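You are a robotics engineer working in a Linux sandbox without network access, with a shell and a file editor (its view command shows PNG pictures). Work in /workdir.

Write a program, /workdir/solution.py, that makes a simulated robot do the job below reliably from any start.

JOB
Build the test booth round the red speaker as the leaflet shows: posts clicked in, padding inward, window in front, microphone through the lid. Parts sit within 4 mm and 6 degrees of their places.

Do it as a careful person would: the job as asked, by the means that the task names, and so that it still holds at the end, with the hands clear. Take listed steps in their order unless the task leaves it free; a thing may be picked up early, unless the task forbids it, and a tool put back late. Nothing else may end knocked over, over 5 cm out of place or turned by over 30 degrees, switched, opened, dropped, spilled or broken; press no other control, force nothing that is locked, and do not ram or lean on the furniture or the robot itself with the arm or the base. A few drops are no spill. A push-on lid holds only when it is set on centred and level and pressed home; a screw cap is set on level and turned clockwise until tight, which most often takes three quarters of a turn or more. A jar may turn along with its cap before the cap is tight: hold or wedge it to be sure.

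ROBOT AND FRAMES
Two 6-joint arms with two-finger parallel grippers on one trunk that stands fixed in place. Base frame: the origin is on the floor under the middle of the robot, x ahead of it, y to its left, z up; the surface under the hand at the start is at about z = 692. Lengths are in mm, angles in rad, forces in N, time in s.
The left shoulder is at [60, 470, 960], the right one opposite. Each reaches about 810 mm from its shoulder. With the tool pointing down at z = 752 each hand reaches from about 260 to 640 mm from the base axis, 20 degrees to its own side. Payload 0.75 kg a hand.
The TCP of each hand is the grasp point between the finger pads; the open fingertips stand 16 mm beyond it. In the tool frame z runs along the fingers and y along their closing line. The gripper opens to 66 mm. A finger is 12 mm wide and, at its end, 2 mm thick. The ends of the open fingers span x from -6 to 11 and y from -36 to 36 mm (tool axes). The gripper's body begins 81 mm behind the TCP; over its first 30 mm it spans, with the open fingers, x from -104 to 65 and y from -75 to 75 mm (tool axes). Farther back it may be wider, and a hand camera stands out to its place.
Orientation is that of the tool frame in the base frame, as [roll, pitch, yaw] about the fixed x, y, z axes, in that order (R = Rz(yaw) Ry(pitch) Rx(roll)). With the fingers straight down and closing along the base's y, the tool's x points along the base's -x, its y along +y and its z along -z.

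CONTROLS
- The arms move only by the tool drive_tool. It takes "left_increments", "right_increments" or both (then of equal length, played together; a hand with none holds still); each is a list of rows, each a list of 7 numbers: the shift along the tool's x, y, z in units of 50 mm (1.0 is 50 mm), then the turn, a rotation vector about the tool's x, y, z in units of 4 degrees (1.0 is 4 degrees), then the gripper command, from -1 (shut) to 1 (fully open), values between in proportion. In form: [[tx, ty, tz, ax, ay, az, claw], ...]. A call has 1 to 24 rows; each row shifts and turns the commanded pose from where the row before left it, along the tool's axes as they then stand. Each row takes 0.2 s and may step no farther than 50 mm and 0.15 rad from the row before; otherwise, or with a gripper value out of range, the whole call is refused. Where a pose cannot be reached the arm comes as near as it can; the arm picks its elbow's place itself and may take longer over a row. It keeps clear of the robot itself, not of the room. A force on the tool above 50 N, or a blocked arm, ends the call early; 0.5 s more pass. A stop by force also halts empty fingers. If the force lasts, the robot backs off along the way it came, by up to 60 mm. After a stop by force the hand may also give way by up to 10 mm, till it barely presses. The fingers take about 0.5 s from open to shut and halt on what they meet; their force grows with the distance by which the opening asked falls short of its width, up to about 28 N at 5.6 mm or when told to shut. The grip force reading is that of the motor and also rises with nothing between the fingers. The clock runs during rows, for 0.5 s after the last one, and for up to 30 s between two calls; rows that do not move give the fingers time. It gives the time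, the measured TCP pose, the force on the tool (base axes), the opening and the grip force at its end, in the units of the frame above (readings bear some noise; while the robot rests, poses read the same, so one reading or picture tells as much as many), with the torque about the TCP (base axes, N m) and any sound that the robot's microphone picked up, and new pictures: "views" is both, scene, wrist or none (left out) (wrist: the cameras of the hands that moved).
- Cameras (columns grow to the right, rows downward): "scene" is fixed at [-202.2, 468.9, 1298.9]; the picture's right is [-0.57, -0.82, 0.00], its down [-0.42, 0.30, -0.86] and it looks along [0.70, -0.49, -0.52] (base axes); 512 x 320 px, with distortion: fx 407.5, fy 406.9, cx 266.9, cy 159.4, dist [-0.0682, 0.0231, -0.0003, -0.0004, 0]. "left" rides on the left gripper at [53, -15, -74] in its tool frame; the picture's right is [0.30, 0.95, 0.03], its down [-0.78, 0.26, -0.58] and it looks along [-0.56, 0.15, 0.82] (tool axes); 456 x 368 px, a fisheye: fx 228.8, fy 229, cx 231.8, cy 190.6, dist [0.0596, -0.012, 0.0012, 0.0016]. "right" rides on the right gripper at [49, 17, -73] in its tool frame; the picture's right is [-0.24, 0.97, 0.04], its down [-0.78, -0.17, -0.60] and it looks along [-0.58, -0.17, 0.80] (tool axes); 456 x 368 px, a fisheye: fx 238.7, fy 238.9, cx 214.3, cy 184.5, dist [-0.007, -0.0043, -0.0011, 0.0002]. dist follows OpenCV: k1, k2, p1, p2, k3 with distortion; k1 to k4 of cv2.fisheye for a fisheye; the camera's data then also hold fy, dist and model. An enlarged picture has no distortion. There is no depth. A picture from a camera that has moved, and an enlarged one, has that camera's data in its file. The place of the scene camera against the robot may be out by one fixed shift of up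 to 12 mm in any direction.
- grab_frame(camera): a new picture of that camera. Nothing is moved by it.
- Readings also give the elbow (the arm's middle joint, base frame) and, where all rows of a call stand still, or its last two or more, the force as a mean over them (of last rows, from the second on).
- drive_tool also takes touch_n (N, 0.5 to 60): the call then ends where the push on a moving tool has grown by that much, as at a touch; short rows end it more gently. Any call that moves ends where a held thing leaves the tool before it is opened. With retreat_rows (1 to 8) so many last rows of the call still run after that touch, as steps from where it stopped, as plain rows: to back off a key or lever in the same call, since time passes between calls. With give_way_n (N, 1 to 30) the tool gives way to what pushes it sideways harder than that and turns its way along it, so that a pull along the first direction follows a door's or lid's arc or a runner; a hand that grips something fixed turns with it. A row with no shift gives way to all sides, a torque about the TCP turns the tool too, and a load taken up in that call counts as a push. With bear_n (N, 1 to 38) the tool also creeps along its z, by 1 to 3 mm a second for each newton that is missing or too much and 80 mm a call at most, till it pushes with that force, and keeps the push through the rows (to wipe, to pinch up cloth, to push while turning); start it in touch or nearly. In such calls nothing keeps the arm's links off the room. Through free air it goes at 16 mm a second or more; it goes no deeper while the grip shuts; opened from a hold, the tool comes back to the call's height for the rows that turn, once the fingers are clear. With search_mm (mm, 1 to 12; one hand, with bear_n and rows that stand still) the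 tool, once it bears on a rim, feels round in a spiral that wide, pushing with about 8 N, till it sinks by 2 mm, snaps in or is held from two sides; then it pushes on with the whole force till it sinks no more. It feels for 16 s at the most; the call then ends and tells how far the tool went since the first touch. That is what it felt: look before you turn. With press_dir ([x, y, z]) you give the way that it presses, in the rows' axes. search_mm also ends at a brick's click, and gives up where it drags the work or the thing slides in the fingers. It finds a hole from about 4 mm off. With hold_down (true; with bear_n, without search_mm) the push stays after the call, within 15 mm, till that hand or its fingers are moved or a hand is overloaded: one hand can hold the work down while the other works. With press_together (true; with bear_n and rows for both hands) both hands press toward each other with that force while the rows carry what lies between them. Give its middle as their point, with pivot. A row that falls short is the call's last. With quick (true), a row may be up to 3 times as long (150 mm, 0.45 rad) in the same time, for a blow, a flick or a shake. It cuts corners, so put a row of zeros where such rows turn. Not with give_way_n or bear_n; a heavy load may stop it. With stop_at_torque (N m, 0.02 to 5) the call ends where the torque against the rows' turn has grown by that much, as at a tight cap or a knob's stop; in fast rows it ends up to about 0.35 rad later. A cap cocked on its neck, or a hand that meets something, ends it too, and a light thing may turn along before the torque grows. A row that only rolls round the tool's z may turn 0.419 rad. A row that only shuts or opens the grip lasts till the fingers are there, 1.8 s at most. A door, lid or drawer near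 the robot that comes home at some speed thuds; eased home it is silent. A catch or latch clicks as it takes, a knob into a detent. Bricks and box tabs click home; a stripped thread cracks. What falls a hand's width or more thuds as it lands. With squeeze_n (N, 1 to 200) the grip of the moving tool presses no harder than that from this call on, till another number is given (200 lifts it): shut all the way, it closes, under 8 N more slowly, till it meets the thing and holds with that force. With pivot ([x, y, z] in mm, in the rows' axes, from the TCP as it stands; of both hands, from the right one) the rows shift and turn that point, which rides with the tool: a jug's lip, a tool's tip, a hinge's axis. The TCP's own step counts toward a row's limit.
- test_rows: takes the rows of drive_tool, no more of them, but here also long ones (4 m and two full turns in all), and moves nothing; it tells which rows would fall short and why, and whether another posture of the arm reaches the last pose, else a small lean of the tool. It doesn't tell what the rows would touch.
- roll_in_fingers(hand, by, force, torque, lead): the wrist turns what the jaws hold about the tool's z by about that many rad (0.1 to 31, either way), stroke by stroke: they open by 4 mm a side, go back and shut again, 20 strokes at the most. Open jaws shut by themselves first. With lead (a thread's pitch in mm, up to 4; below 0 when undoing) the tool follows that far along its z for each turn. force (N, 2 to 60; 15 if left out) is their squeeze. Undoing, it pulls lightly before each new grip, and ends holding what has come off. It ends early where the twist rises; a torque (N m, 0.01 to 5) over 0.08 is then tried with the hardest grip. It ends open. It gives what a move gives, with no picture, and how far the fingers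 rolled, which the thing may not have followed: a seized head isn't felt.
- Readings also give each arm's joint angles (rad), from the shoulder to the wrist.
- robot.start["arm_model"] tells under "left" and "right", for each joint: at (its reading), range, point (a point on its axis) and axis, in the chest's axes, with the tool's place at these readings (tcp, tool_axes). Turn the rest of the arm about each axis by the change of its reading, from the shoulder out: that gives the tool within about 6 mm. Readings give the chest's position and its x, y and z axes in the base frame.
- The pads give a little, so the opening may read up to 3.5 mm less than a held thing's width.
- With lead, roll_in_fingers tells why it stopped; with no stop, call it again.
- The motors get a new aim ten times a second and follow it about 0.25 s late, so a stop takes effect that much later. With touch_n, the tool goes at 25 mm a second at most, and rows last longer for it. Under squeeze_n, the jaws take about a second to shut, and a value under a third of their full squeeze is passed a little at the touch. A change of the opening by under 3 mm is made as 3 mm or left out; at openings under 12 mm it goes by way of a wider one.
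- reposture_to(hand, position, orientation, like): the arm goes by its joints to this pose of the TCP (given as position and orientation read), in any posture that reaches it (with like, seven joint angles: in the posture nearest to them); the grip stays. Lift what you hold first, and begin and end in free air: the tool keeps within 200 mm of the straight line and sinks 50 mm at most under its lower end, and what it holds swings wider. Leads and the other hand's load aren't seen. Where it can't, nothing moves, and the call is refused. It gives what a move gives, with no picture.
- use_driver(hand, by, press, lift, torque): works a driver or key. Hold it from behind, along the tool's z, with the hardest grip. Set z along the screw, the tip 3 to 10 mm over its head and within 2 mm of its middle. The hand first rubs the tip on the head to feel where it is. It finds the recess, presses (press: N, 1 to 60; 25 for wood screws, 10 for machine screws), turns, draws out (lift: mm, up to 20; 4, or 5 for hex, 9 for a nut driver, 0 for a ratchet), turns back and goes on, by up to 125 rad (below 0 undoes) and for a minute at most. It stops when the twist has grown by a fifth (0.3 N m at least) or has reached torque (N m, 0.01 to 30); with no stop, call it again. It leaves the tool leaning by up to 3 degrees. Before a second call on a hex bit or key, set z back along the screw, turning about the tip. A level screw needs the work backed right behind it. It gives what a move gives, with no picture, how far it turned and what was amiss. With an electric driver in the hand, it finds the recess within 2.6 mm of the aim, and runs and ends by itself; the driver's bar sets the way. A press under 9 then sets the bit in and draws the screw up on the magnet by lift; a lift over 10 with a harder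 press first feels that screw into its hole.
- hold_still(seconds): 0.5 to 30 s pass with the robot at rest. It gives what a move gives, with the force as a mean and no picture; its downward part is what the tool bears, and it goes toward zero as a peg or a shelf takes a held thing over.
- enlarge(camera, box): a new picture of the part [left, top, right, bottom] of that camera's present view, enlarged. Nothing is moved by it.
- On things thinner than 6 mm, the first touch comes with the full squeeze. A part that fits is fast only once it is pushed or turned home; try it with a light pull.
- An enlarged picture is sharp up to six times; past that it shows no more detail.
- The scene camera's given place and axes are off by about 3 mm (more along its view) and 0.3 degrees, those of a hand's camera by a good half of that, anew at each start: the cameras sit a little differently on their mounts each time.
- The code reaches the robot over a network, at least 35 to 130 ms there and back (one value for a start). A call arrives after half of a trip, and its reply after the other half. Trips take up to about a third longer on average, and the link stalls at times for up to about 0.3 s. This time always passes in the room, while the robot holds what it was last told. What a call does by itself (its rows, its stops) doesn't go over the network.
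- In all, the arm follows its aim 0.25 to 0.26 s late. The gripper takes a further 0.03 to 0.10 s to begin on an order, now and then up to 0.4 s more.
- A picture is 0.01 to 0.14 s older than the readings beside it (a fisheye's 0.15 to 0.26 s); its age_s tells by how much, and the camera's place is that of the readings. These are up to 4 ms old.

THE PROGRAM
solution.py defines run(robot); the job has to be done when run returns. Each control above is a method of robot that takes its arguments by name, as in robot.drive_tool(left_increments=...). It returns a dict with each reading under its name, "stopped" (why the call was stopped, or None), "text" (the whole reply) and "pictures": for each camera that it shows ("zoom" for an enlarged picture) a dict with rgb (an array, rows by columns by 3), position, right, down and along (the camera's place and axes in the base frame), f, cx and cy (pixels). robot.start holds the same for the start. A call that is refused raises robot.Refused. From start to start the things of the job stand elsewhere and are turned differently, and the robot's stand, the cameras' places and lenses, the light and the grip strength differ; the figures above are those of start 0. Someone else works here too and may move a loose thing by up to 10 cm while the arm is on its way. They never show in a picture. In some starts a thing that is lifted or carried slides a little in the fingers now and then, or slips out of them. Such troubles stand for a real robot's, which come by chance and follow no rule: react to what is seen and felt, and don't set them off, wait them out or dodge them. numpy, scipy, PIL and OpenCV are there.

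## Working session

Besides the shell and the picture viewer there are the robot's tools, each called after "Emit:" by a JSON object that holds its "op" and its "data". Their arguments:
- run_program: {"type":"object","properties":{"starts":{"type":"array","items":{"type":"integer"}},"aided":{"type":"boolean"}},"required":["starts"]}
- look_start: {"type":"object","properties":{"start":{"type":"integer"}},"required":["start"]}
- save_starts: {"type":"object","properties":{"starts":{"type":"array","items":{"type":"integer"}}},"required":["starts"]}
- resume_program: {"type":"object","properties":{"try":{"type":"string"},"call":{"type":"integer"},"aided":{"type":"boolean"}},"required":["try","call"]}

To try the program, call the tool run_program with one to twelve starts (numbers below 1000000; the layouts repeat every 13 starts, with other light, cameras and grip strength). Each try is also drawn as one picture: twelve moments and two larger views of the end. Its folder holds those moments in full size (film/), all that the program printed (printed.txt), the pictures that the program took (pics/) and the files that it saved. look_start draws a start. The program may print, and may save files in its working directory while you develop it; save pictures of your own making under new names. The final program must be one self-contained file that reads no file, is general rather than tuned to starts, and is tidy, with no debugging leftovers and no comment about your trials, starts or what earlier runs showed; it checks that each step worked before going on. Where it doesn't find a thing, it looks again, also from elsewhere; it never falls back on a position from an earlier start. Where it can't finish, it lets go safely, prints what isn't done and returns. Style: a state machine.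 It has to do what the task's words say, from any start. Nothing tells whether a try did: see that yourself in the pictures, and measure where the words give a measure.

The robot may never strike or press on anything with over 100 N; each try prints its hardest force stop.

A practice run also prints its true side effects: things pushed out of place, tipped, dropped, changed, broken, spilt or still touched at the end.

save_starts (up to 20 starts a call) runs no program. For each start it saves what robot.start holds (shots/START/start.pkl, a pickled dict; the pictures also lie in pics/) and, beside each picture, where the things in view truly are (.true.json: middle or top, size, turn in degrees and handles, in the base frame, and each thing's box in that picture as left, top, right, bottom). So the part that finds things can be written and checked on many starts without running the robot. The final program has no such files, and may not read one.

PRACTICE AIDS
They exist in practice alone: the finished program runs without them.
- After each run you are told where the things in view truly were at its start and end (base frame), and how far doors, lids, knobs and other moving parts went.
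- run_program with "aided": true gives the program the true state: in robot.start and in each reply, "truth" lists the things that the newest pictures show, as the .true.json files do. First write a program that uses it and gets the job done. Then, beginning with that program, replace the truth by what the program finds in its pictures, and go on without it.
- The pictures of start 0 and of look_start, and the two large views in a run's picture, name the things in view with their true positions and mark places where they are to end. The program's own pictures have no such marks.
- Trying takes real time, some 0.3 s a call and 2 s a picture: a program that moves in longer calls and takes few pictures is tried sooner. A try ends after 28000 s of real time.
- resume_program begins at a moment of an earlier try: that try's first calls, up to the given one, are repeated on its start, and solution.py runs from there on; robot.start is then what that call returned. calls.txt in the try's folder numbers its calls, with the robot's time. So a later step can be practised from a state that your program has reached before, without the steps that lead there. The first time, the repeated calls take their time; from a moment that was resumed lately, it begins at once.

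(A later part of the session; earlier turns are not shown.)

```bash
cd /workdir && cat src/g_arm.py src/j_plan.py
```

```text
# ---------------------------------------------------------------- arms and cameras

OPEN = 66.0
STIFFNESS = np.array([80.0, 255.0, 230.0, 54.0, 95.0, 35.0]) * 1000     # N mm / rad


class Setback(Exception):
    """A step did not work out. `lost` is a thing that has to be looked for before the job goes on."""

    def __init__(self, reason, lost=None):
        super().__init__(reason)
        self.lost = lost


class Hand(Node):
    """The true tool frame: it follows from the read joint angles and their hidden offsets."""

    def __init__(self, belief, chain):
        stand = Node(belief)
        stand.doubt((2.5, 2.5, 2.5, 0.15, 0.15, 0.15), about=pose((400, 0, 900)))
        super().__init__(belief, hand_shape(OPEN), stand, factors=FIXED)
        self.offsets = Offsets(belief, (1.4, 0.5, 0.6, 3.3, 1.3, 2.4))
        self.chain, self.read = chain, np.zeros(6)

    @property
    def joints(self):
        return self.read + self.offsets.local * DEG

    def world(self):
        return self.parent.world() @ self.chain.tool(self.joints) @ self.local

    def motions(self):
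        _, points, axes = self.chain.links(self.joints)
        return [(self.offsets, np.hstack([np.cross(points, axes), axes]) * DEG)] + super().motions()


class Camera:
    """The camera on a hand."""

    def __init__(self, arm, belief):
        self.robot, self.name, self.arm = arm.robot, arm.side, arm
        self.lens = Picture(arm.robot.start["pictures"][arm.side])
        self.on_tool = inv(arm.reading) @ self.lens.frame
        self.node = Node(belief, parent=arm.hand, local=self.on_tool, spread=(1.8, 1.8, 2.4, 0.18, 0.18, 0.18))

    def _picture(self, control, name, **arguments):
        if not self.arm.rested:
            time.sleep(0.3)     # a picture is older than its readings
            self.arm.rested = True
        picture = Picture(control(camera=self.name, **arguments)["pictures"][name], self.node)
        self.arm.note_pose(picture.frame @ inv(self.on_tool))
        return picture

    def whole(self):
        return self._picture(self.robot.grab_frame, self.name)

    def close_up(self, points, border=8):
        """An enlarged picture of the square that holds these points."""
        size = self.lens.size
        pixels = np.clip(self.lens.project(apply(inv(self.node.world()), points)), 0, size)
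        low, high = pixels.min(0), pixels.max(0)
        half = np.clip((high - low).max() / 2 + border, size[0] / 12, size[1] / 2)
        middle = np.clip((low + high) / 2, half, size - half)
        box = [float(v) for v in (*(middle - half), *(middle + half))]
        return self._picture(self.robot.enlarge, "zoom", box=box)


class Lag:
    """Learns by how many degrees the joints trail their aim, from their weight and their friction."""

    # Rows: offset, droop per 500 mm of lever, drag against the way a joint moves, more drag per lever.
    USUAL = np.array([[0, 0, 0, 0, 0, 0], [0, 0.86, 0.93, 2.2, 1.9, 0],
                      [0.27, 0.1, 0.19, 0.13, 0.12, 0.28], [0, 0.48, 0.43, 0.9, 0.3, 0]])
    SPREAD = 0.1 + 0.3 * USUAL
    DRIFT = np.array([[0.12, 0.15, 0.15, 0.3, 0.2, 0.2], [0] * 6, [0.02, 0.05, 0.05, 0.05, 0.04, 0.03], [0] * 6])

    def __init__(self, chain):
        self.chain, self.gains, self.covariance = chain, self.USUAL.ravel(), np.diag(self.SPREAD.ravel() ** 2)

    def _terms(self, joints, way):
        tool, points, axes = self.chain.links(joints)
        lever = np.cross(axes, tool[:3, 3] - 120 * tool[:3, 2] - points)[:, 2] / 500
        return np.hstack([np.diag(term) for term in (np.ones(6), lever, way, way * np.abs(lever))])

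    def aim(self, joints, way):
        return joints + self._terms(joints, way) @ self.gains * DEG

    def forget(self, share):
        self.covariance = self.covariance + np.diag(self.DRIFT.ravel() ** 2) * share

    def learn(self, aim, joints, way, scatter):
        """Takes in where the joints that moved (way = 1 or -1) came to rest; the tool scatters by so many mm."""
        back = np.linalg.pinv(self.chain.rates(joints) * (DEG, DEG, DEG, 1, 1, 1)).T * np.repeat((scatter, 0.11), 3)
        moved = np.abs(way) == 1
        terms, noise = self._terms(joints, way)[moved], back[moved] @ back[moved].T + 0.001 * np.eye(moved.sum())
        gain = self.covariance @ terms.T @ np.linalg.inv(terms @ self.covariance @ terms.T + noise)
        self.gains = self.gains + gain @ np.clip((aim - joints)[moved] / DEG - terms @ self.gains, -1.5, 1.5)
        self.covariance = self.covariance - gain @ terms @ self.covariance


class Arm:
    """Drives one arm by its joints, aiming ahead by their lag."""

    NEAR = 0.07 * DEG     # a joint this near to its goal is left to its friction

    def __init__(self, robot, side, belief):
        start = robot.start
        self.robot, self.side, self.other = robot, side, None
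        self.chain = Chain(start["arm_model"][side], pose(start["chest position"], np.array(start["chest axes"]).T))
        self.hand, self.lag = Hand(belief, self.chain), Lag(self.chain)
        self.opening = self.width = OPEN
        self.load = self.grasp = None
        self.clicked = self.rested = False
        self.note(start)
        self.camera, self.aim = Camera(self, belief), self.reading

    def note(self, reply):
        def value(name):
            return np.array(reply[f"{self.side}_{name}"], float)

        self.reading = pose(value("position"), Rotation.from_euler("xyz", value("orientation")).as_matrix())
        self.force, before = value("force"), self.hand.read
        self.hand.read = self.chain.joints(value("joint angles"))
        self.note_pose(self.reading)
        if abs(value("width") - self.width) > 0.8:
            self.hand.shape = hand_shape(float(value("width")))
        self.width = float(value("width"))
        moved = np.abs(self.hand.read - before).max()
        if moved > 0.25:
            self.hand.put(self.hand.parent, np.eye(4), (0.35, 0.35, 0.35, 0.1, 0.1, 0.1))
        elif moved > 0.004:
            self.hand.doubt(np.array([1, 1, 1, 0.3, 0.3, 0.3]) * (0.1 + moved))

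    def note_pose(self, reading):
        joints = self.chain.solve(reading, self.hand.read)
        if joints is not None:
            self.hand.read = joints

    def holds(self):
        return self.load is not None and self.grasp.fits(self.width, self.load.scale)

    def joints_for(self, tool, near=None):
        return self.chain.solve(inv(self.hand.parent.world()) @ tool, near)

    def room(self, joints):
        return -1.0 if joints is None else self.chain.room(joints - self.hand.offsets.local * DEG)

    def tool_at(self, joints):
        return self.hand.parent.world() @ self.chain.tool(joints)

    def _goal(self, tool):
        joints = self.joints_for(tool @ inv(self.hand.local), self.hand.joints)
        if self.room(joints) < -0.06:
            raise Setback(f"the {self.side} arm does not reach")
        return joints - self.hand.offsets.local * DEG

    def _row(self, step):
        return np.round([*step[:3, 3] / 50, *rotvec(step[:3, :3]) / (4 * DEG), 2 * self.opening / OPEN - 1], 3).tolist()

    def _call(self, control, **arguments):
        reply = control(**arguments)
        self.note(reply)
        self.other.note(reply)
        self.rested = False
        self.clicked |= any(word in str(reply.get("heard")) for word in ("snap", "click"))
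        if reply["stopped"]:
            self.aim = self.reading
            raise Setback(f"the {self.side} arm was stopped: {reply['stopped']}")

    def _drive(self, aims):
        """Plays rows through these joint angles and comes to rest."""
        rows = []
        for joints in aims:
            start, end = self.aim, self.chain.tool(joints)
            count = math.ceil(stride_between(start, end, 330) / 47)
            for k in range(count):
                rows.append(self._row(inv(self.aim) @ between(start, end, (k + 1) / count)))
                self.aim = self.aim @ pose(np.multiply(rows[-1][:3], 50), rot(np.multiply(rows[-1][3:6], 4 * DEG)))
        rows += [self._row(np.eye(4))] * (1 if rows else 2)
        for k in range(0, len(rows), 24):
            self._call(self.robot.drive_tool, **{self.side + "_increments": rows[k:k + 24]})

    def _set(self, aim):
        """Goes straight to these joint angles, which is more exact than rows are."""
        tool = self.chain.tool(aim)
        try:
            self._call(self.robot.reposture_to, hand=self.side, position=tool[:3, 3].tolist(),
                       orientation=Rotation.from_matrix(tool[:3, :3]).as_euler("xyz").tolist(),
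                       like=np.insert(aim * self.chain.signs, 2, 0).tolist())
            self.aim = tool
        except self.robot.Refused:
            self._drive([aim])

    def relax(self):
        """Aims the arm at where it stands, so that it presses on nothing."""
        self._set(self.lag.aim(self.hand.read, np.zeros(6)))

    def follow(self, path):
        """Goes through free air along these joint angles."""
        aims, start, goal = [], self.hand.read, self.hand.read
        way = np.zeros(6)
        for joints in path:
            before, goal = goal, joints - self.hand.offsets.local * DEG
            way = np.clip(way + (goal - before) / (3 * self.NEAR), -1, 1)
            aims.append(self.lag.aim(goal, way))
        self._drive(aims)
        if np.abs((goal - self.hand.read) * (2, 2, 1.5, 1, 1, 1)).max() > 7 * DEG:
            raise Setback(f"the {self.side} arm fell short")
        self.lag.forget(min(1, 2 * np.abs(goal - start).max()))
        self.lag.learn(aims[-1], self.hand.read, way, 1.3)

    def step(self, tool, free=True):
        """A short, exact move to this pose of the tool; `free` if nothing is touched on it."""
        goal, before = self._goal(tool), self.hand.read
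        way = np.clip((goal - before) / self.NEAR, -1, 1)
        aim = self.lag.aim(goal, way)
        self._set(aim)
        if free:
            moved = self.hand.read - before
            stuck = np.abs(moved) < self.NEAR
            self.lag.forget(0.05 + np.abs(moved).max())
            self.lag.learn(aim + stuck * way * self.NEAR, self.hand.read,
                           np.where(np.abs(moved) > 3 * self.NEAR, np.sign(moved), way), 0.3)

    def glide(self, tool, stride=15.0, free=True):
        """Steps straight to this pose of the tool."""
        start = self.hand.world()
        count = math.ceil(stride_between(start, tool, 150) / stride)
        for k in range(count):
            self.step(between(start, tool, (k + 1) / count), free)

    def press(self, tool, forces):
        """Holds this pose of the tool and pushes down with these forces, a row to each."""
        goal = self._goal(tool)
        rates = self.chain.rates(goal)
        way = np.clip(np.linalg.solve(rates.T, (0, 0, -2, 0, 0, 0)) / self.NEAR, -1, 1)
        self._drive([self.lag.aim(goal, way) - rates[:, 2] * force / STIFFNESS for force in forces])

    def haul(self, tools, force):
        """Takes the tool through these poses against a level load, aiming ahead by as much as it is held back."""
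        lead = np.zeros(6)
        for tool in tools + tools[-1:] * 3:
            goal = self._goal(tool)
            most = force * np.linalg.norm(self.chain.rates(goal)[:, :2], axis=1) / STIFFNESS
            self._set(self.lag.aim(goal, np.clip((goal - self.hand.read) / self.NEAR, -1, 1)) + lead)
            lead = np.clip(lead + 0.7 * (goal - self.hand.read), -most, most)
            P('   drag', (tool - self.hand.world())[:3, 3], lead / DEG, self.force)

    def grip(self, opening):
        self.opening = float(np.clip(opening, 0, OPEN))
        self._drive([])


def joint_line(chain, start, end, stride=36.0):
    """Joint angles from start to end, about `stride` mm of the tool apart, easing in and out."""
    points = np.array([chain.tool(start + share * (end - start))[:3, 3] for share in np.linspace(0, 1, 5)])
    length = np.linalg.norm(np.diff(points, axis=0), axis=1).sum()
    count = 1 + math.ceil(max(length / stride, np.abs(end - start).max() / (0.003 * stride)))
    speeds = np.minimum(np.minimum(np.arange(count), np.arange(count)[::-1]) + 0.7, 2)
    return [start + share * (end - start) for share in np.cumsum(speeds) / speeds.sum()]


# ---------------------------------------------------------------- choosing arms and grasps

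BACK = 45.0     # how far before a grasp the fingers start, and how far they draw back from it
HOVER = 14.0    # height above the mouth of a place at which a part is lined up


class Hold:
    """One arm's grasp of a part: `tool` is the tool frame in the part's frame."""

    def __init__(self, arm, grasp, tool, cost, before=None, meeting=None):
        self.arm, self.grasp, self.tool, self.cost = arm, grasp, tool, cost
        self.before, self.meeting = before, meeting     # the hold it is taken from, and the part's pose for that
        self.approach = tool     # the tool frame before the fingers shut

    def chain(self):
        return [self] if self.before is None else self.before.chain() + [self]


def opening_for(part, grasp):
    return np.clip(grasp.width * part.scale[0] + 20, 36, OPEN)


class Planner:
    """Finds the cheapest chain of holds that takes a part from where it is to its place."""

    HANDOVER = 3.0

    def __init__(self, arms, things, part, place):
        self.arms, self.things, self.part, self.place, self.kind = arms, things, part, place, part.kind
        self.holds, self.cost, self.stopover = [], math.inf, False
        self.spaces = {arm: Space(arm, [thing for thing in things if thing is not part], alone=True) for arm in arms}
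        own, frame = Boxes([part]), part.world()
        self.grasps = [grasp for grasp in self.kind.grasps if min(own.gap(moved_balls(
            frame @ grasp.tool(part.scale), tool_balls(arm, 0)[FINGER_BALLS:])).min() for arm in arms) > 4]

    def _effort(self, arm, tools, opening, least_gap=1.0):
        """Cost of passing these tool poses; infinite if one is out of reach or not free."""
        path = []
        for tool in tools:
            path.append(self.spaces[arm].posture(tool))
            if path[-1] is None or np.abs(path[-1] - path[0]).max() > 1.5:
                return math.inf
        gap = self.spaces[arm].gaps(path, tool_balls(arm, opening)).min() - least_gap
        room = min(arm.room(joints) for joints in path)
        return math.inf if gap < 0 else 3 * math.exp(-gap / 3) + 3 * math.exp(-room / 0.05)

    def _turns(self, arm, frame, grasp):
        """The part's equal turns; of a round part only those that lean away from the arm."""
        outward = unit((frame[:3, 3] - arm.chain.shoulder) * (1, 1, 0))
        return [turn for turn in self.kind.turns
                if not self.kind.round or tilt_of(frame) > 0.5 or (frame @ turn)[:3, 0] @ outward > 0.2]

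    def taking(self, arm, grasp):
        """The best way to take the part, where it stands, with this grasp."""
        frame, best = self.part.world(), Hold(arm, grasp, None, math.inf)
        for slant, turn in itertools.product([(0, 0, 0), *self.kind.slants], self._turns(arm, frame, grasp)):
            approach = turn @ grasp.tool(self.part.scale, slant)
            tool = frame @ approach
            cost = 0.5 * (grasp.cost + awkwardness(tool)) + norm(slant) / 6
            if tool[2, 2] < -0.15 and cost < best.cost:
                tools = shifted(tool, Z * (self.part.rise() + 10)), tool, tool @ pose(-Z * BACK)
                cost += self._effort(arm, tools, opening_for(self.part, grasp))
                if cost < best.cost:
                    best = Hold(arm, grasp, turn @ grasp.tool(self.part.scale), cost)
                    best.approach = approach
        return best

    def takings(self):
        return finite(self.taking(arm, grasp) for arm in self.arms for grasp in self.grasps)

    def easiest_taking(self):
        return min(map(cost_of, self.takings()), default=math.inf)

    def easiest_placing(self):
        return min(self.placing(arm, grasp)[0] for arm in self.arms for grasp in self.grasps)

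    def placing(self, arm, grasp, local=None):
        """Cost of putting the part in with this grasp, and the turn to put it in at."""
        frame, best = self.place.world(), (math.inf, None)
        local, least_gap = (grasp.tool(self.part.scale), 0) if local is None else (local, -3)
        travel, opening = self.kind.travel * self.part.scale[2], grasp.width * self.part.scale[0] + 8
        for turn in self.kind.turns:
            tool = frame @ turn @ local
            if tool[2, 2] < 0.05:
                tools = shifted(tool, Z * (travel + HOVER)), shifted(tool, Z * travel / 3), tool, tool @ pose(-Z * BACK)
                cost = self._effort(arm, tools, opening, least_gap) + grasp.cost + awkwardness(tool)
                best = min(best, (cost, turn), key=lambda option: option[0])
        return best

    def _meeting(self, first, arm, local, opening):
        """Cost and pose of the part for passing it from one hold to the other arm."""
        left, right = (first.tool, local) if arm.side == "right" else (local, first.tool)
        across = unit(right[:3, 2] - left[:3, 2] + (left[:3, 3] - right[:3, 3]) / 200)
        onward = left[:3, 2] + right[:3, 2] + 0.05 * left[:3, 0]
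        onward = unit(onward - across * (onward @ across))
        middle = pose((left[:3, 3] + right[:3, 3]) / 2, np.array([np.cross(across, onward), across, onward]).T)
        height, best = self.place.stand.at()[2], (math.inf, None)
        for x, above, lean in itertools.product((300, 380), (170, 250), (0.3, 0.9)):
            frame = pose((x, 0, max(height + above, 900)), tool_axes(0, lean)) @ inv(middle)
            balls = moved_balls(frame, self.kind.balls * self.part.scale[[0, 1, 2, 0]])
            if self.spaces[arm].boxes.gap(balls).min() > Space.MARGIN:
                cost = above / 500 + lean / 5 + sum(
                    self._effort(hand, (frame @ tool, frame @ tool @ pose(-Z * BACK)), opening, Space.MARGIN)
                    for hand, tool in ((first.arm, first.tool), (arm, local)))
                best = min(best, (cost, frame), key=lambda option: option[0])
        return best

    def passing(self, holds, arm, grasp):
        """The best way to get this grasp by taking the part over from one of these holds."""
        opening, best = opening_for(self.part, grasp), Hold(arm, grasp, None, math.inf)
        givers = sorted((hold for hold in holds if hold.arm is not arm), key=cost_of)
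        for turn in self.kind.turns[::3 if self.kind.round else 1]:
            local = turn @ grasp.tool(self.part.scale)
            own = moved_balls(local, tool_balls(arm, opening))
            theirs = tool_balls(arm.other, opening)
            for hold in givers:
                cost = hold.cost + self.HANDOVER + 0.5 * grasp.cost
                if cost > best.cost - 0.5:
                    break
                if hold.tool[:3, 2] @ local[:3, 2] > 0.85:
                    continue
                gap = ball_gap(own, moved_balls(hold.tool, theirs)).min() - 14
                cost += 2 * math.exp(-max(gap, 0) / 10)
                if gap > 0 and cost < best.cost - 0.5:
                    effort, frame = self._meeting(hold, arm, local, opening)
                    best = min(best, Hold(arm, grasp, local, cost + effort, hold, frame), key=cost_of)
        return best

    def plan(self):
        """Sets `holds` to the best chain, beginning with the present hold if there is one, and `cost` to its cost."""
        held = next((Hold(arm, arm.grasp, inv(self.part.local), 0) for arm in self.arms if arm.load is self.part), None)
        pairs = [(arm, grasp) for arm in self.arms for grasp in self.grasps]
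        ends = {pair: self.placing(*pair)[0] for pair in pairs}
        useful = sorted((pair for pair in pairs if ends[pair] < math.inf), key=ends.get)
        holds = [held] if held else self.takings()
        done = [(hold.cost + (self.placing(hold.arm, hold.grasp, hold.tool)[0] if held else ends[hold.arm, hold.grasp]), hold)
                for hold in holds]
        for passes in range(3):
            if not holds or not useful:
                break
            least = min(map(cost_of, holds)) + self.HANDOVER
            for pair in useful:
                if least + ends[pair] < min(cost for cost, _ in done):
                    hold = self.passing(holds, *pair)
                    done.append((hold.cost + ends[pair], hold))
            if passes == 2 or least + self.HANDOVER + ends[useful[0]] + 1 > min(cost for cost, _ in done):
                break
            holds = finite(self.passing(holds, *pair) for pair in pairs[::3])
        self.cost, last = min(done, key=lambda option: option[0], default=(math.inf, None))
        self.holds = last.chain() if self.cost < math.inf else []
        return self

    def anew(self, place=None):
        return Planner(self.arms, self.things, self.part, place or self.place)

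    def or_by_way_of(self, places):
        """This plan or, if that is cheaper, one that leaves the part in another place for the other arm."""
        best = self
        for place in places:
            if best.cost > 2 * self.HANDOVER:
                first = self.anew(place).plan()
                with self.part.imagined_at(place.world()):
                    first.cost += self.HANDOVER + self.anew().plan().cost
                first.stopover = True
                best = min(best, first, key=cost_of)
        return best


class Shift:
    """Plans a short pull on a stand, by a part that sits in it, that brings the hardest of some plans within reach."""

    HARD = 2.4
    FARTHEST, MOST_TURN = 40.0, 22 * DEG     # from where the stand was first found
    STRIDE = 5.0

    def __init__(self, stand, plans, hardship):
        self.stand, self.hardship, self.plans = stand, hardship, sorted(plans, key=hardship, reverse=True)
        self.handle = self.hold = self.motions = None
        self.cost = min(hardship(self.plans[0]), 10) - 1 if plans else 0
        if self.cost > self.HARD - 1:
            arms, things = plans[0].arms, plans[0].things
            self.others = Boxes([thing for thing in things if isinstance(thing, Part) and stand not in (thing, thing.parent)])
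            for part in things:
                if part.parent is stand and (part.fast or part.kind in (WALL, WINDOW) or stand.kind is RACK):
                    holds = sorted(Planner(arms, things, part, None).takings(), key=cost_of)
                    for hold in {hold.arm: hold for hold in reversed(holds)}.values():
                        self._try_pulls(part, hold)

    def _slide(self, point, way):
        """The stand's poses, as far as it may go, while this point of it is pulled straight this way."""
        stand, frame = self.stand, self.stand.world()
        rim = np.concatenate([np.linspace(edge[:3], edge[3:6], 20) for edge in stand.shape.edges]) * stand.scale
        point, radius = apply(inv(frame), point) * (1, 1, 0), 0.8 * norm(stand.shape.high * stand.scale)
        while True:
            swing = np.cross(Z, frame[:3, :3] @ point) / radius
            step = np.linalg.solve(np.eye(3) + np.outer(swing, swing), way * self.STRIDE)
            frame = shifted(frame @ upright((0, 0, 0), step @ swing / radius), step)
            off = inv(stand.origin.world()) @ frame
            if (norm(off[:2, 3]) > self.FARTHEST or abs(yaw_of(off)) > self.MOST_TURN
                    or self.others.gap(np.pad(apply(frame, rim), ((0, 0), (0, 1)))).min() < 6):
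                return
            yield frame

    def _try_pulls(self, part, hold):
        tool, start = part.world() @ hold.tool, self.stand.world()
        for way in circle(1, 18):
            frames = list(self._slide(tool[:3, 3], np.append(way, 0)))
            for count in range(len(frames), 2, -3):
                effort, motions = hold.cost / 2 + count / 12, [frame @ inv(start) for frame in frames[:count]]
                if hold.arm.room(hold.arm.joints_for(motions[-1] @ tool)) < 0.08:
                    continue
                cost = effort
                with self.stand.imagined_at(frames[count - 1]):
                    for plan in self.plans:
                        if cost < self.cost:
                            cost = max(cost, effort + self.hardship(plan.anew()))
                if cost < self.cost:
                    self.cost, self.handle, self.hold, self.motions = cost, part, hold, motions


def awkwardness(tool):
    """Cost of a tool that leans far, or whose camera lies on its upper side and so looks along the part."""
    return (math.acos(np.clip(-tool[2, 2], -1, 1)) / (60 * DEG)) ** 2 + 3 * max(tool[2, 0], 0)


def cost_of(hold):
    return hold.cost


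def finite(holds):
    return [hold for hold in holds if hold.cost < math.inf]
```

```bash
cd /workdir && cat src/e_fit.py src/i_space.py; cat sm.py; cat exp/e11.py
```

```text
# ---------------------------------------------------------------- fitting shapes to pictures

class Marks:
    """Points on the edges that one picture shows, each in the frame of its own part."""

    def __init__(self, picture, parts, screens, spacing):
        self.picture, self.parts = picture, parts
        to_camera = inv(picture.camera.world())
        rows = [np.zeros((0, 14))]
        for index, part in enumerate(parts):
            found = self._facing(part.shape, to_camera @ part.world(), part.scale, spacing)
            rows.append(np.column_stack([found, np.full(len(found), index)]))
        self.keep(np.concatenate(rows))
        points = self.in_camera()
        shown = (points[:, 2] > 20) & picture.inside(picture.project(points))
        self.in_view = shown.sum() / max(len(shown), 1)
        self.keep(self.rows[shown][~hidden(points[shown], to_camera, {*parts, *screens})])

    def keep(self, rows):
        self.rows = rows
        self.points, self.tangents, self.outward, self.tints = (rows[:, k:k + 3] for k in (0, 3, 6, 9))
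        self.edge, self.owner = rows[:, 12].astype(int), rows[:, 13].astype(int)

    def _facing(self, shape, to_camera, scale, spacing):
        eye = inv(to_camera)[:3, 3]
        edges = list(shape.edges)
        for radius, foot, top, tint in shape.drums:
            gap = math.hypot(eye[0], eye[1]) / scale[0]
            for sign in (-1, 1) if gap > 1.2 * radius else ():
                angle = math.atan2(eye[1], eye[0]) + sign * math.acos(radius / gap)
                out = np.array([math.cos(angle), math.sin(angle), 0])
                toward = unit(eye * (1, 1, 0) / scale[0] - out * radius)
                edges.append(np.concatenate([out * radius + Z * foot, out * radius + Z * top, toward,
                                             unit(out - 0.01 * toward), (99, 99), tint, tint]))
        edges = np.array(edges)
        a, b = edges[:, :3], edges[:, 3:6]
        focal = self.picture.f[0]
        sweep = np.linalg.norm(unit(a * scale - eye) - unit(b * scale - eye), axis=1) * focal
        taken = (sweep > 1.3) & (np.arange(len(edges)) % np.ceil(3.5 / (sweep + 0.01)) == 0)
        counts = (taken * np.clip(np.round(sweep / spacing), 1, 60)).astype(int)
        number = np.repeat(np.arange(len(edges)), counts)
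        share = (np.arange(len(number)) - np.repeat(np.cumsum(counts) - counts, counts) + 0.5) / counts[number]
        e = edges[number]
        points = e[:, :3] + share[:, None] * (e[:, 3:6] - e[:, :3])
        sight = eye - points * scale
        spread = focal / (sight ** 2).sum(1)
        first = (sight * e[:, 6:9]).sum(1) * e[:, 12] * spread
        second = (sight * e[:, 9:12]).sum(1) * e[:, 13] * spread
        crease = (first > 0) & (second > 0)
        clear = np.where(crease, np.minimum(first, second) > 3, np.maximum(first, second) > 0)
        outward = np.where((first > 0)[:, None], e[:, 9:12], e[:, 6:9])
        outward = np.where(crease[:, None], outward, outward + np.where(
            (np.maximum(first, second) < 20)[:, None], e[:, 6:9] + e[:, 9:12], 0))
        tints = np.where(crease[:, None], e[:, 17:20], e[:, 14:17])
        return np.column_stack([points, unit(e[:, 3:6] - e[:, :3]), outward, tints, number])[clear]

    def in_camera(self, offsets=0.0):
        to_camera = inv(self.picture.camera.world())
        points = self.points + offsets
        for index, part in enumerate(self.parts):
            own = self.owner == index
            points[..., own, :] = apply(to_camera @ part.world(), points[..., own, :] * part.scale)
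        return points

    def in_picture(self):
        """Pixels of the marks and the unit normals that point out of their edges."""
        nudges = 0.2 * np.array([0 * self.points, self.tangents, self.outward])
        pixels, along, out = self.picture.project(self.in_camera(nudges))
        normals = unit(along - pixels)[:, ::-1] * (1, -1)
        return pixels, normals * np.where(((out - pixels) * normals).sum(1) < 0, -1, 1)[:, None]

    def rates(self):
        """How the pixels change with each number of the belief."""
        camera, project = self.picture.camera, self.picture.project
        size, frame, points = camera.belief.size, camera.world(), self.in_camera()
        pixels = project(points)
        by_shift = (project(points + 0.01 * frame[:3, None, :3]) - pixels).transpose(1, 2, 0) * 100
        by_twist = np.concatenate([by_shift, np.cross(apply(frame, points)[:, None], by_shift)], -1)
        rates = np.zeros((len(points), 2, len(camera.belief.covariance)))
        for member, twists in camera.motions():
            rates[:, :, member.rows] -= by_twist @ twists.T
        for index, part in enumerate(self.parts):
            own = self.owner == index
            for member, twists in part.motions():
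                rates[own, :, member.rows] += by_twist[own] @ twists.T
        kept = size.local
        for k in {factor for part in self.parts for factor in part.factors}:
            size.local = kept + 0.01 * np.eye(6)[k]
            rates[:, :, size.rows.start + k] = (project(self.in_camera()) - pixels) * 100
        size.local = kept
        return rates


def hidden(points, to_camera, nodes):
    """Which points, given in a camera's frame, lie behind a solid of these nodes."""
    out = np.zeros(len(points), bool)
    for node in (node for node in nodes if node.shape.solids):
        to_node = inv(to_camera @ node.world())
        eye = to_node[:3, 3] / node.scale
        rays = apply(to_node, points) / node.scale - eye
        middle, radius = node.shape.ball()
        near = np.flatnonzero(np.linalg.norm(np.cross(unit(rays), middle - eye), axis=1) < radius)
        for _, normals, offsets in node.shape.solids if len(near) else ():
            speed = rays[near] @ normals.T
            speed[np.abs(speed) < 1e-9] = 1e-9
            reach = (offsets - 0.06 - normals @ eye) / speed
            enter = np.where(speed < 0, reach, 0).max(1, initial=0)
            leave = np.where(speed > 0, reach, 1).min(1, initial=1)
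            out[near] |= enter < leave
    return out


def strength(steps, tints):
    """0 to 1: how much colour steps (inside less outside) look like edges of these tints."""
    size = np.sqrt(np.einsum("...k,...k->...", steps, steps))
    signed = np.einsum("...k,...k->...", steps, tints)
    value = np.maximum(np.where(np.any(tints != 0, axis=-1), signed, 0.6 * size) - 0.02, 0)
    return value / (value + 0.12)


class Fit:
    """Changes the belief, within its spread, until the parts' edges lie on those in the pictures."""

    def __init__(self, pictures, parts, screens):
        self.pictures, self.parts, self.screens = pictures, list(parts), screens
        self.belief = self.parts[0].belief
        self.start = self.belief.saved()
        values, vectors = np.linalg.eigh(self.belief.covariance)
        self.basis = vectors[:, values > 1e-9] * np.sqrt(values[values > 1e-9])
        self.state = np.zeros(self.basis.shape[1])
        self.normal = np.eye(len(self.state))
        self.marks, self.agreed, self.owner = [], np.zeros(0, bool), np.zeros(0, int)

    def set(self, state):
        self.state = state
        change = self.basis @ state
        for member, start in zip(self.belief.members, self.start[0]):
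            member.local = member.nudged(start, change[member.rows])

    def accept(self):
        self.set(self.state)
        self.belief.covariance = self.basis @ np.linalg.solve(self.normal, self.basis.T)

    def _marks(self, spacing):
        return [m for m in (Marks(p, self.parts, self.screens, spacing) for p in self.pictures) if len(m.rows)]

    def _linear(self, marks):
        """Pixels, normals and the pixels' change with the state over all pictures, and each picture's rows."""
        pixels, normals = (np.concatenate(column) for column in zip(*(m.in_picture() for m in marks)))
        rates = np.concatenate([m.rates() for m in marks])
        ends = np.cumsum([0] + [len(m.rows) for m in marks])
        return (pixels, normals, (rates.reshape(2 * len(pixels), -1) @ self.basis).reshape(len(pixels), 2, -1),
                [slice(a, b) for a, b in zip(ends, ends[1:])])

    def search(self, tries=600):
        """Coarse match: draws states from the expected spread and narrows in on the best."""
        marks = self._marks(14)
        if not marks:
            return self
        total = sum(len(m.rows) for m in marks)
        for m in marks:
            m.keep(m.rows[RANDOM.permutation(len(m.rows))[:math.ceil(len(m.rows) * 130 / total)]])
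        pixels, normals, rates, spans = self._linear(marks)
        flat = rates.reshape(2 * len(pixels), -1)
        gains, ways = (a[..., -8:] for a in np.linalg.eigh(flat.T @ flat / len(pixels)))
        gains, rates, origin = np.sqrt(np.maximum(gains, 1e-9)), rates @ ways, self.state @ ways

        def merit(states, blur):
            places = pixels[:, None] + (rates @ states.T).transpose(0, 2, 1)
            score = sum(likeness(m.picture, blur, places[s], normals[s], m.tints) for m, s in zip(marks, spans))
            return score / len(pixels) - 0.004 * ((states + origin) ** 2 * np.minimum(gains / 3, 1)).sum(1)

        states = RANDOM.normal(size=(3 * tries, len(gains))) * np.where(gains > gains.max() / 8, 1.15, 0.4)
        states[0] = 0
        blur = min(BLURS, key=lambda b: abs(b - gains.max() / 5))
        for blur in BLURS[BLURS.index(blur):]:
            best = states[np.argsort(-merit(states, blur))[:tries // 30]]
            scatter = np.minimum(0.9 * blur / gains, 0.5) * RANDOM.uniform(0.2, 1.2, (tries, 1))
            states = np.concatenate([best, np.resize(best, scatter.shape) + RANDOM.normal(size=scatter.shape) * scatter])
        self.set(self.state + ways @ best[0])
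        return self

    def refine(self, reaches=(6, 3, 2)):
        """Fine match: least squares on the edge found beside each mark, with a shrinking reach in pixels."""
        for reach in reaches:
            self.marks = self._marks(7)
            if not self.marks:
                self.agreed, self.owner = self.agreed[:0], self.owner[:0]
                break
            pixels, normals, rates, spans = self._linear(self.marks)
            found = [edges_beside(m.picture, pixels[s], normals[s], m.tints, reach) for m, s in zip(self.marks, spans)]
            offsets, trust = (np.concatenate(column) for column in zip(*found))
            group = np.unique(np.concatenate([(k * 50 + m.owner) * 1000 + m.edge for k, m in enumerate(self.marks)]),
                              return_inverse=True)[1]
            rates = np.einsum("ni,nik->nk", normals, rates)
            step = np.zeros(len(self.state))
            for width in np.geomspace(reach, max(0.6, reach / 4), 5):
                weights = trust / (1 + ((offsets - rates @ step) / width) ** 2) ** 2
                weights = weights / (0.3 + 0.1 * np.bincount(group, weights)[group])
                self.normal = rates.T @ (rates * weights[:, None]) + np.eye(len(step))
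                step = np.linalg.solve(self.normal, rates.T @ (weights * offsets) - self.state)
            self.set(self.state + step)
            self.agreed = (np.abs(offsets - rates @ step) < 1.2) & (trust > 0.15)
            self.owner = np.concatenate([m.owner for m in self.marks])
        return self

    def match(self, part=None):
        """Share of the visible edges that the pictures confirm; low where few of them are in view."""
        agreed = self.agreed if part is None else self.agreed[self.owner == self.parts.index(part)]
        return agreed.sum() / max(len(agreed), 16)

    def merit(self):
        return (self.match() + self.match(self.parts[0])) / 2 - 0.002 * self.state @ self.state


def likeness(picture, blur, places, normals, tints):
    """For each trial (second axis of `places`), how many marks lie on a fitting edge of the blurred picture."""
    across, down = (sample(s, places, cv2.BORDER_CONSTANT) for s in picture.slopes(blur))
    nx, ny = normals.astype(np.float32).T[:, :, None, None]
    steps, along = -(across * nx + down * ny), across * ny - down * nx
    power = np.einsum("nck,nck->nc", steps, steps)
    aligned = power / (power + 3 * np.einsum("nck,nck->nc", along, along) + 1e-6)
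    return (strength(steps, tints[:, None].astype(np.float32)) * aligned).sum(0)


def edges_beside(picture, pixels, normals, tints, reach):
    """Distance along each normal to the likeliest edge, and that edge's strength."""
    span = np.arange(-reach - 3, reach + 3.1, 0.5)
    line = pixels[:, None] + span[None, :, None] * normals[:, None]
    along = (normals[:, ::-1] * (1, -1))[:, None]
    profile = sum(sample(picture.rgb, line + along * k) for k in (-2, -1, 0, 1, 2)) / 5
    logs = np.log(profile + 12)
    score = strength(1.25 * (logs[:, :-4] - logs[:, 4:]), tints[:, None])
    peak = (score[:, 4:-4] >= score[:, 3:-5]) & (score[:, 4:-4] >= score[:, 5:-3])
    score = score[:, 4:-4] * peak
    best = np.argmax(score * np.exp(-0.5 * (span[6:-6] / reach) ** 2), 1)
    rows = np.arange(len(pixels))[:, None]
    near = best[:, None] + 6 + np.arange(-4, 5)
    rise = profile[rows, near - 1] - profile[rows, near + 1]
    rise = np.einsum("nsk,nk->ns", rise, rise[:, 3:6].sum(1))
    rise = np.maximum(rise - 0.4 * rise[:, 3:6].max(1, keepdims=True), 0) + 1e-9
    return (rise * span[near]).sum(1) / rise.sum(1), score[rows[:, 0], best]



# ---------------------------------------------------------------- free space

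def moved_balls(frame, balls):
    return np.column_stack([apply(frame, balls[:, :3]), balls[:, 3]])


def ball_gap(first, second):
    return (cdist(first[:, :3], second[:, :3]) - first[:, 3:] - second[:, 3]).min(1)


def tool_balls(arm, opening=None):
    """The hand at this opening; without one, the hand as it is now with what it holds."""
    balls = hand_balls(arm.width if opening is None else opening, arm.camera.on_tool[:3, 3])
    if opening is None and arm.load is not None:
        balls = np.concatenate([balls, moved_balls(arm.load.local, arm.load.kind.balls * arm.load.scale[[0, 1, 2, 0]])])
    return balls


def arm_balls(arm, joints, on_tool):
    tool, points, _ = arm.chain.links(joints)
    shares = np.linspace(0, 1, 7)[:, None]
    forearm = np.column_stack([points[2] + shares * (points[3] - points[2]), np.full(7, 42)])
    return moved_balls(arm.hand.parent.local, np.concatenate([moved_balls(tool, on_tool), forearm]))


class Boxes:
    def __init__(self, nodes):
        boxes = [(inv(node.world() @ pose(middle * node.scale)), half * node.scale)
                 for node in nodes for middle, half in node.shape.boxes]
        self.frames = np.concatenate([frame[:3] for frame, _ in boxes]).astype(np.float32)
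        self.halves = np.concatenate([half for _, half in boxes]).astype(np.float32)

    def gap(self, balls):
        local = self.frames[:, :3] @ balls[:, :3].T.astype(np.float32) + self.frames[:, 3:]
        out = (np.abs(local) - self.halves[:, None]).reshape(-1, 3, len(balls))
        return (np.sqrt((np.maximum(out, 0) ** 2).sum(1)) + np.minimum(out.max(1), 0)).min(0) - balls[:, 3]


class Space:
    """Where one arm can go, with the other arm (unless it is `alone`) and these things as they stand now."""

    MARGIN = 24.0

    def __init__(self, arm, things, alone=False):
        self.arm, self.on_tool = arm, tool_balls(arm)
        self.boxes = Boxes([thing for thing in things if thing is not arm.load])
        other = arm.other
        self.other = None if alone else arm_balls(other, other.hand.joints, tool_balls(other, other.width))

    def gaps(self, path, on_tool=None):
        """Clearance at each of these postures."""
        balls = np.concatenate([arm_balls(self.arm, q, self.on_tool if on_tool is None else on_tool) for q in path])
        gaps = self.boxes.gap(balls)
        if self.other is not None:
            gaps = np.minimum(gaps, ball_gap(balls, self.other))
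        return gaps.reshape(len(path), -1).min(1)

    def posture(self, tool):
        joints = self.arm.joints_for(tool)
        return joints if self.arm.room(joints) > 0 else None

    def _detours(self, ends, count):
        """Postures above and round the two ends of a way, and drawn-in postures between them."""
        found = []
        for k in range(count):
            for joints in ends:
                tool = self.arm.tool_at(joints)
                inward = unit((self.arm.chain.shoulder - tool[:3, 3]) * (1, 1, 0))
                way = unit(Z + inward * RANDOM.uniform(0, k / 6) + RANDOM.normal(size=3) * min(k / 25, 0.8))
                found.append(self.posture(shifted(tool, way * RANDOM.uniform(20, 190))))
            middle = ends[0] + RANDOM.uniform(0, 1) * (ends[1] - ends[0])
            middle[1:3] = RANDOM.uniform(-0.5, 0.3), RANDOM.uniform(1.0, 1.8)
            found.append(middle)
        found = [joints for joints in found if joints is not None]
        return [joints for joints, gap in zip(found, self.gaps(found)) if gap > 8]

    def route(self, start, end):
        """A clear joint path, or None: the shortest chain of detours whose legs prove free."""
        tips = np.array([self.arm.chain.tool(joints)[:3, 3] for joints in (start, end)])
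        end_gaps = np.minimum(self.gaps([start, end]) - 1.5, 8)
        for count, margin in ((8, self.MARGIN), (24, self.MARGIN), (40, self.MARGIN / 2)):
            stops = np.array([start, end, *self._detours((start, end), count)])
            lengths = cdist(*[stops * (4, 4, 3, 1.5, 1.5, 0.7)] * 2) + 0.3
            proven = set()

            def free(a, b):
                path = joint_line(self.arm.chain, stops[a], stops[b], 22)
                away = cdist([self.arm.chain.tool(joints)[:3, 3] for joints in path], tips)
                return np.all(self.gaps(path) > np.minimum((end_gaps + margin / 150 * away).min(1), margin))

            for _ in range(12 * count):
                before = dijkstra(lengths, indices=1, return_predecessors=True)[1]
                if before[0] < 0:
                    break
                order = [0]
                while order[-1] != 1:
                    order.append(before[order[-1]])
                legs = list(zip(order, order[1:]))
                for leg in legs:
                    if leg not in proven and not free(*leg):
                        lengths[leg] = lengths[leg[::-1]] = 0
                        break
                    proven.add(leg)
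                else:
                    return [joints for a, b in legs for joints in joint_line(self.arm.chain, stops[a], stops[b])]
        return None

    def viewpoints(self, target, distances, count=200):
        """Free postures from which the hand's camera looks toward the target, each with the camera's frame."""
        found = []
        bearing = math.atan2(*(target - self.arm.chain.shoulder)[1::-1])
        for _ in range(count):
            heading, lean, spin, aside = RANDOM.uniform((-1.3, -0.3, -1.6, -0.05), (1.3, 1.3, 1.6, 0.5))
            axes = tool_axes(bearing + heading, lean) @ about_z(spin)
            gaze = axes @ unit((-aside, 0, 1)) * RANDOM.uniform(*distances)
            tool = pose(target - gaze - axes @ self.arm.camera.on_tool[:3, 3], axes)
            joints = self.posture(tool)
            if joints is not None and self.arm.room(joints) > 0.12:
                found.append((joints, tool @ self.arm.camera.on_tool))
        gaps = self.gaps([joints for joints, _ in found]) if found else []
        return [view for view, gap in zip(found, gaps) if gap > 1.6 * self.MARGIN]
import sys,glob,re
for d in sorted(glob.glob('/workdir/runs/%03d_start%s'%(int(sys.argv[1]),sys.argv[2] if len(sys.argv)>2 else '*'))):
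    out=[]; st=int(d.split('start')[1]); pk=0; ho=-1
    for l in open(d+'/dbg.txt'):
        l=re.sub(r' +',' ',l.strip()).replace('[ ','[')
        if l.startswith('== shift'): out.append(l[3:])
        elif l.startswith('now'): out[-1]+=' '+l[:30]
        elif l.startswith('=='):
            m=re.match(r'== (.*?) \[.*call (\d+) \S+ (.*) \[',l); pk=0
            out.append(m[1].split()[-1][:3]+'#'+m[2]+' '+re.sub(r'@\[(\S+)\. (\S+)\.\]',r'@\2',m[3]))
        elif re.match(r'peck .*[\])] 4 \[',l): pk+=1
        elif l.startswith('final'): out[-1]+=(' x%d'%pk if pk>1 else '')+' e%.1f/%.0f'%tuple(map(float,re.findall(r'[\d.]+',l)[:2]))
        elif 'HELD' in l and ' ok ' in l and abs(float(re.search(r'\[(.*?)\]',l)[1].split()[2]))>3: out[-1]+=' slid'+re.search(r'\[(.*?)\]',l)[1].split()[2]
        elif l.startswith('SETBACK'): out.append('!!'+l[8:60]+' '+l.split()[-1]*(len(l)>60)+(' x%d'%pk if pk>1 else ''))
        elif l.startswith('REFUSED'): out.append('REF') if out[-1:]!=['REF'] else 0
        elif 'heard' in l and not re.search('heard (snap|click) stopped None',l): out.append('?'+l[:70])
        elif 'Error' in l: out.append('EXC '+l)
    print(st,'L%d:'%(st%13),' | '.join(out)[:900])
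def main(robot):
    Job(robot).run(); print('cpu %.0f'%time.process_time())
```

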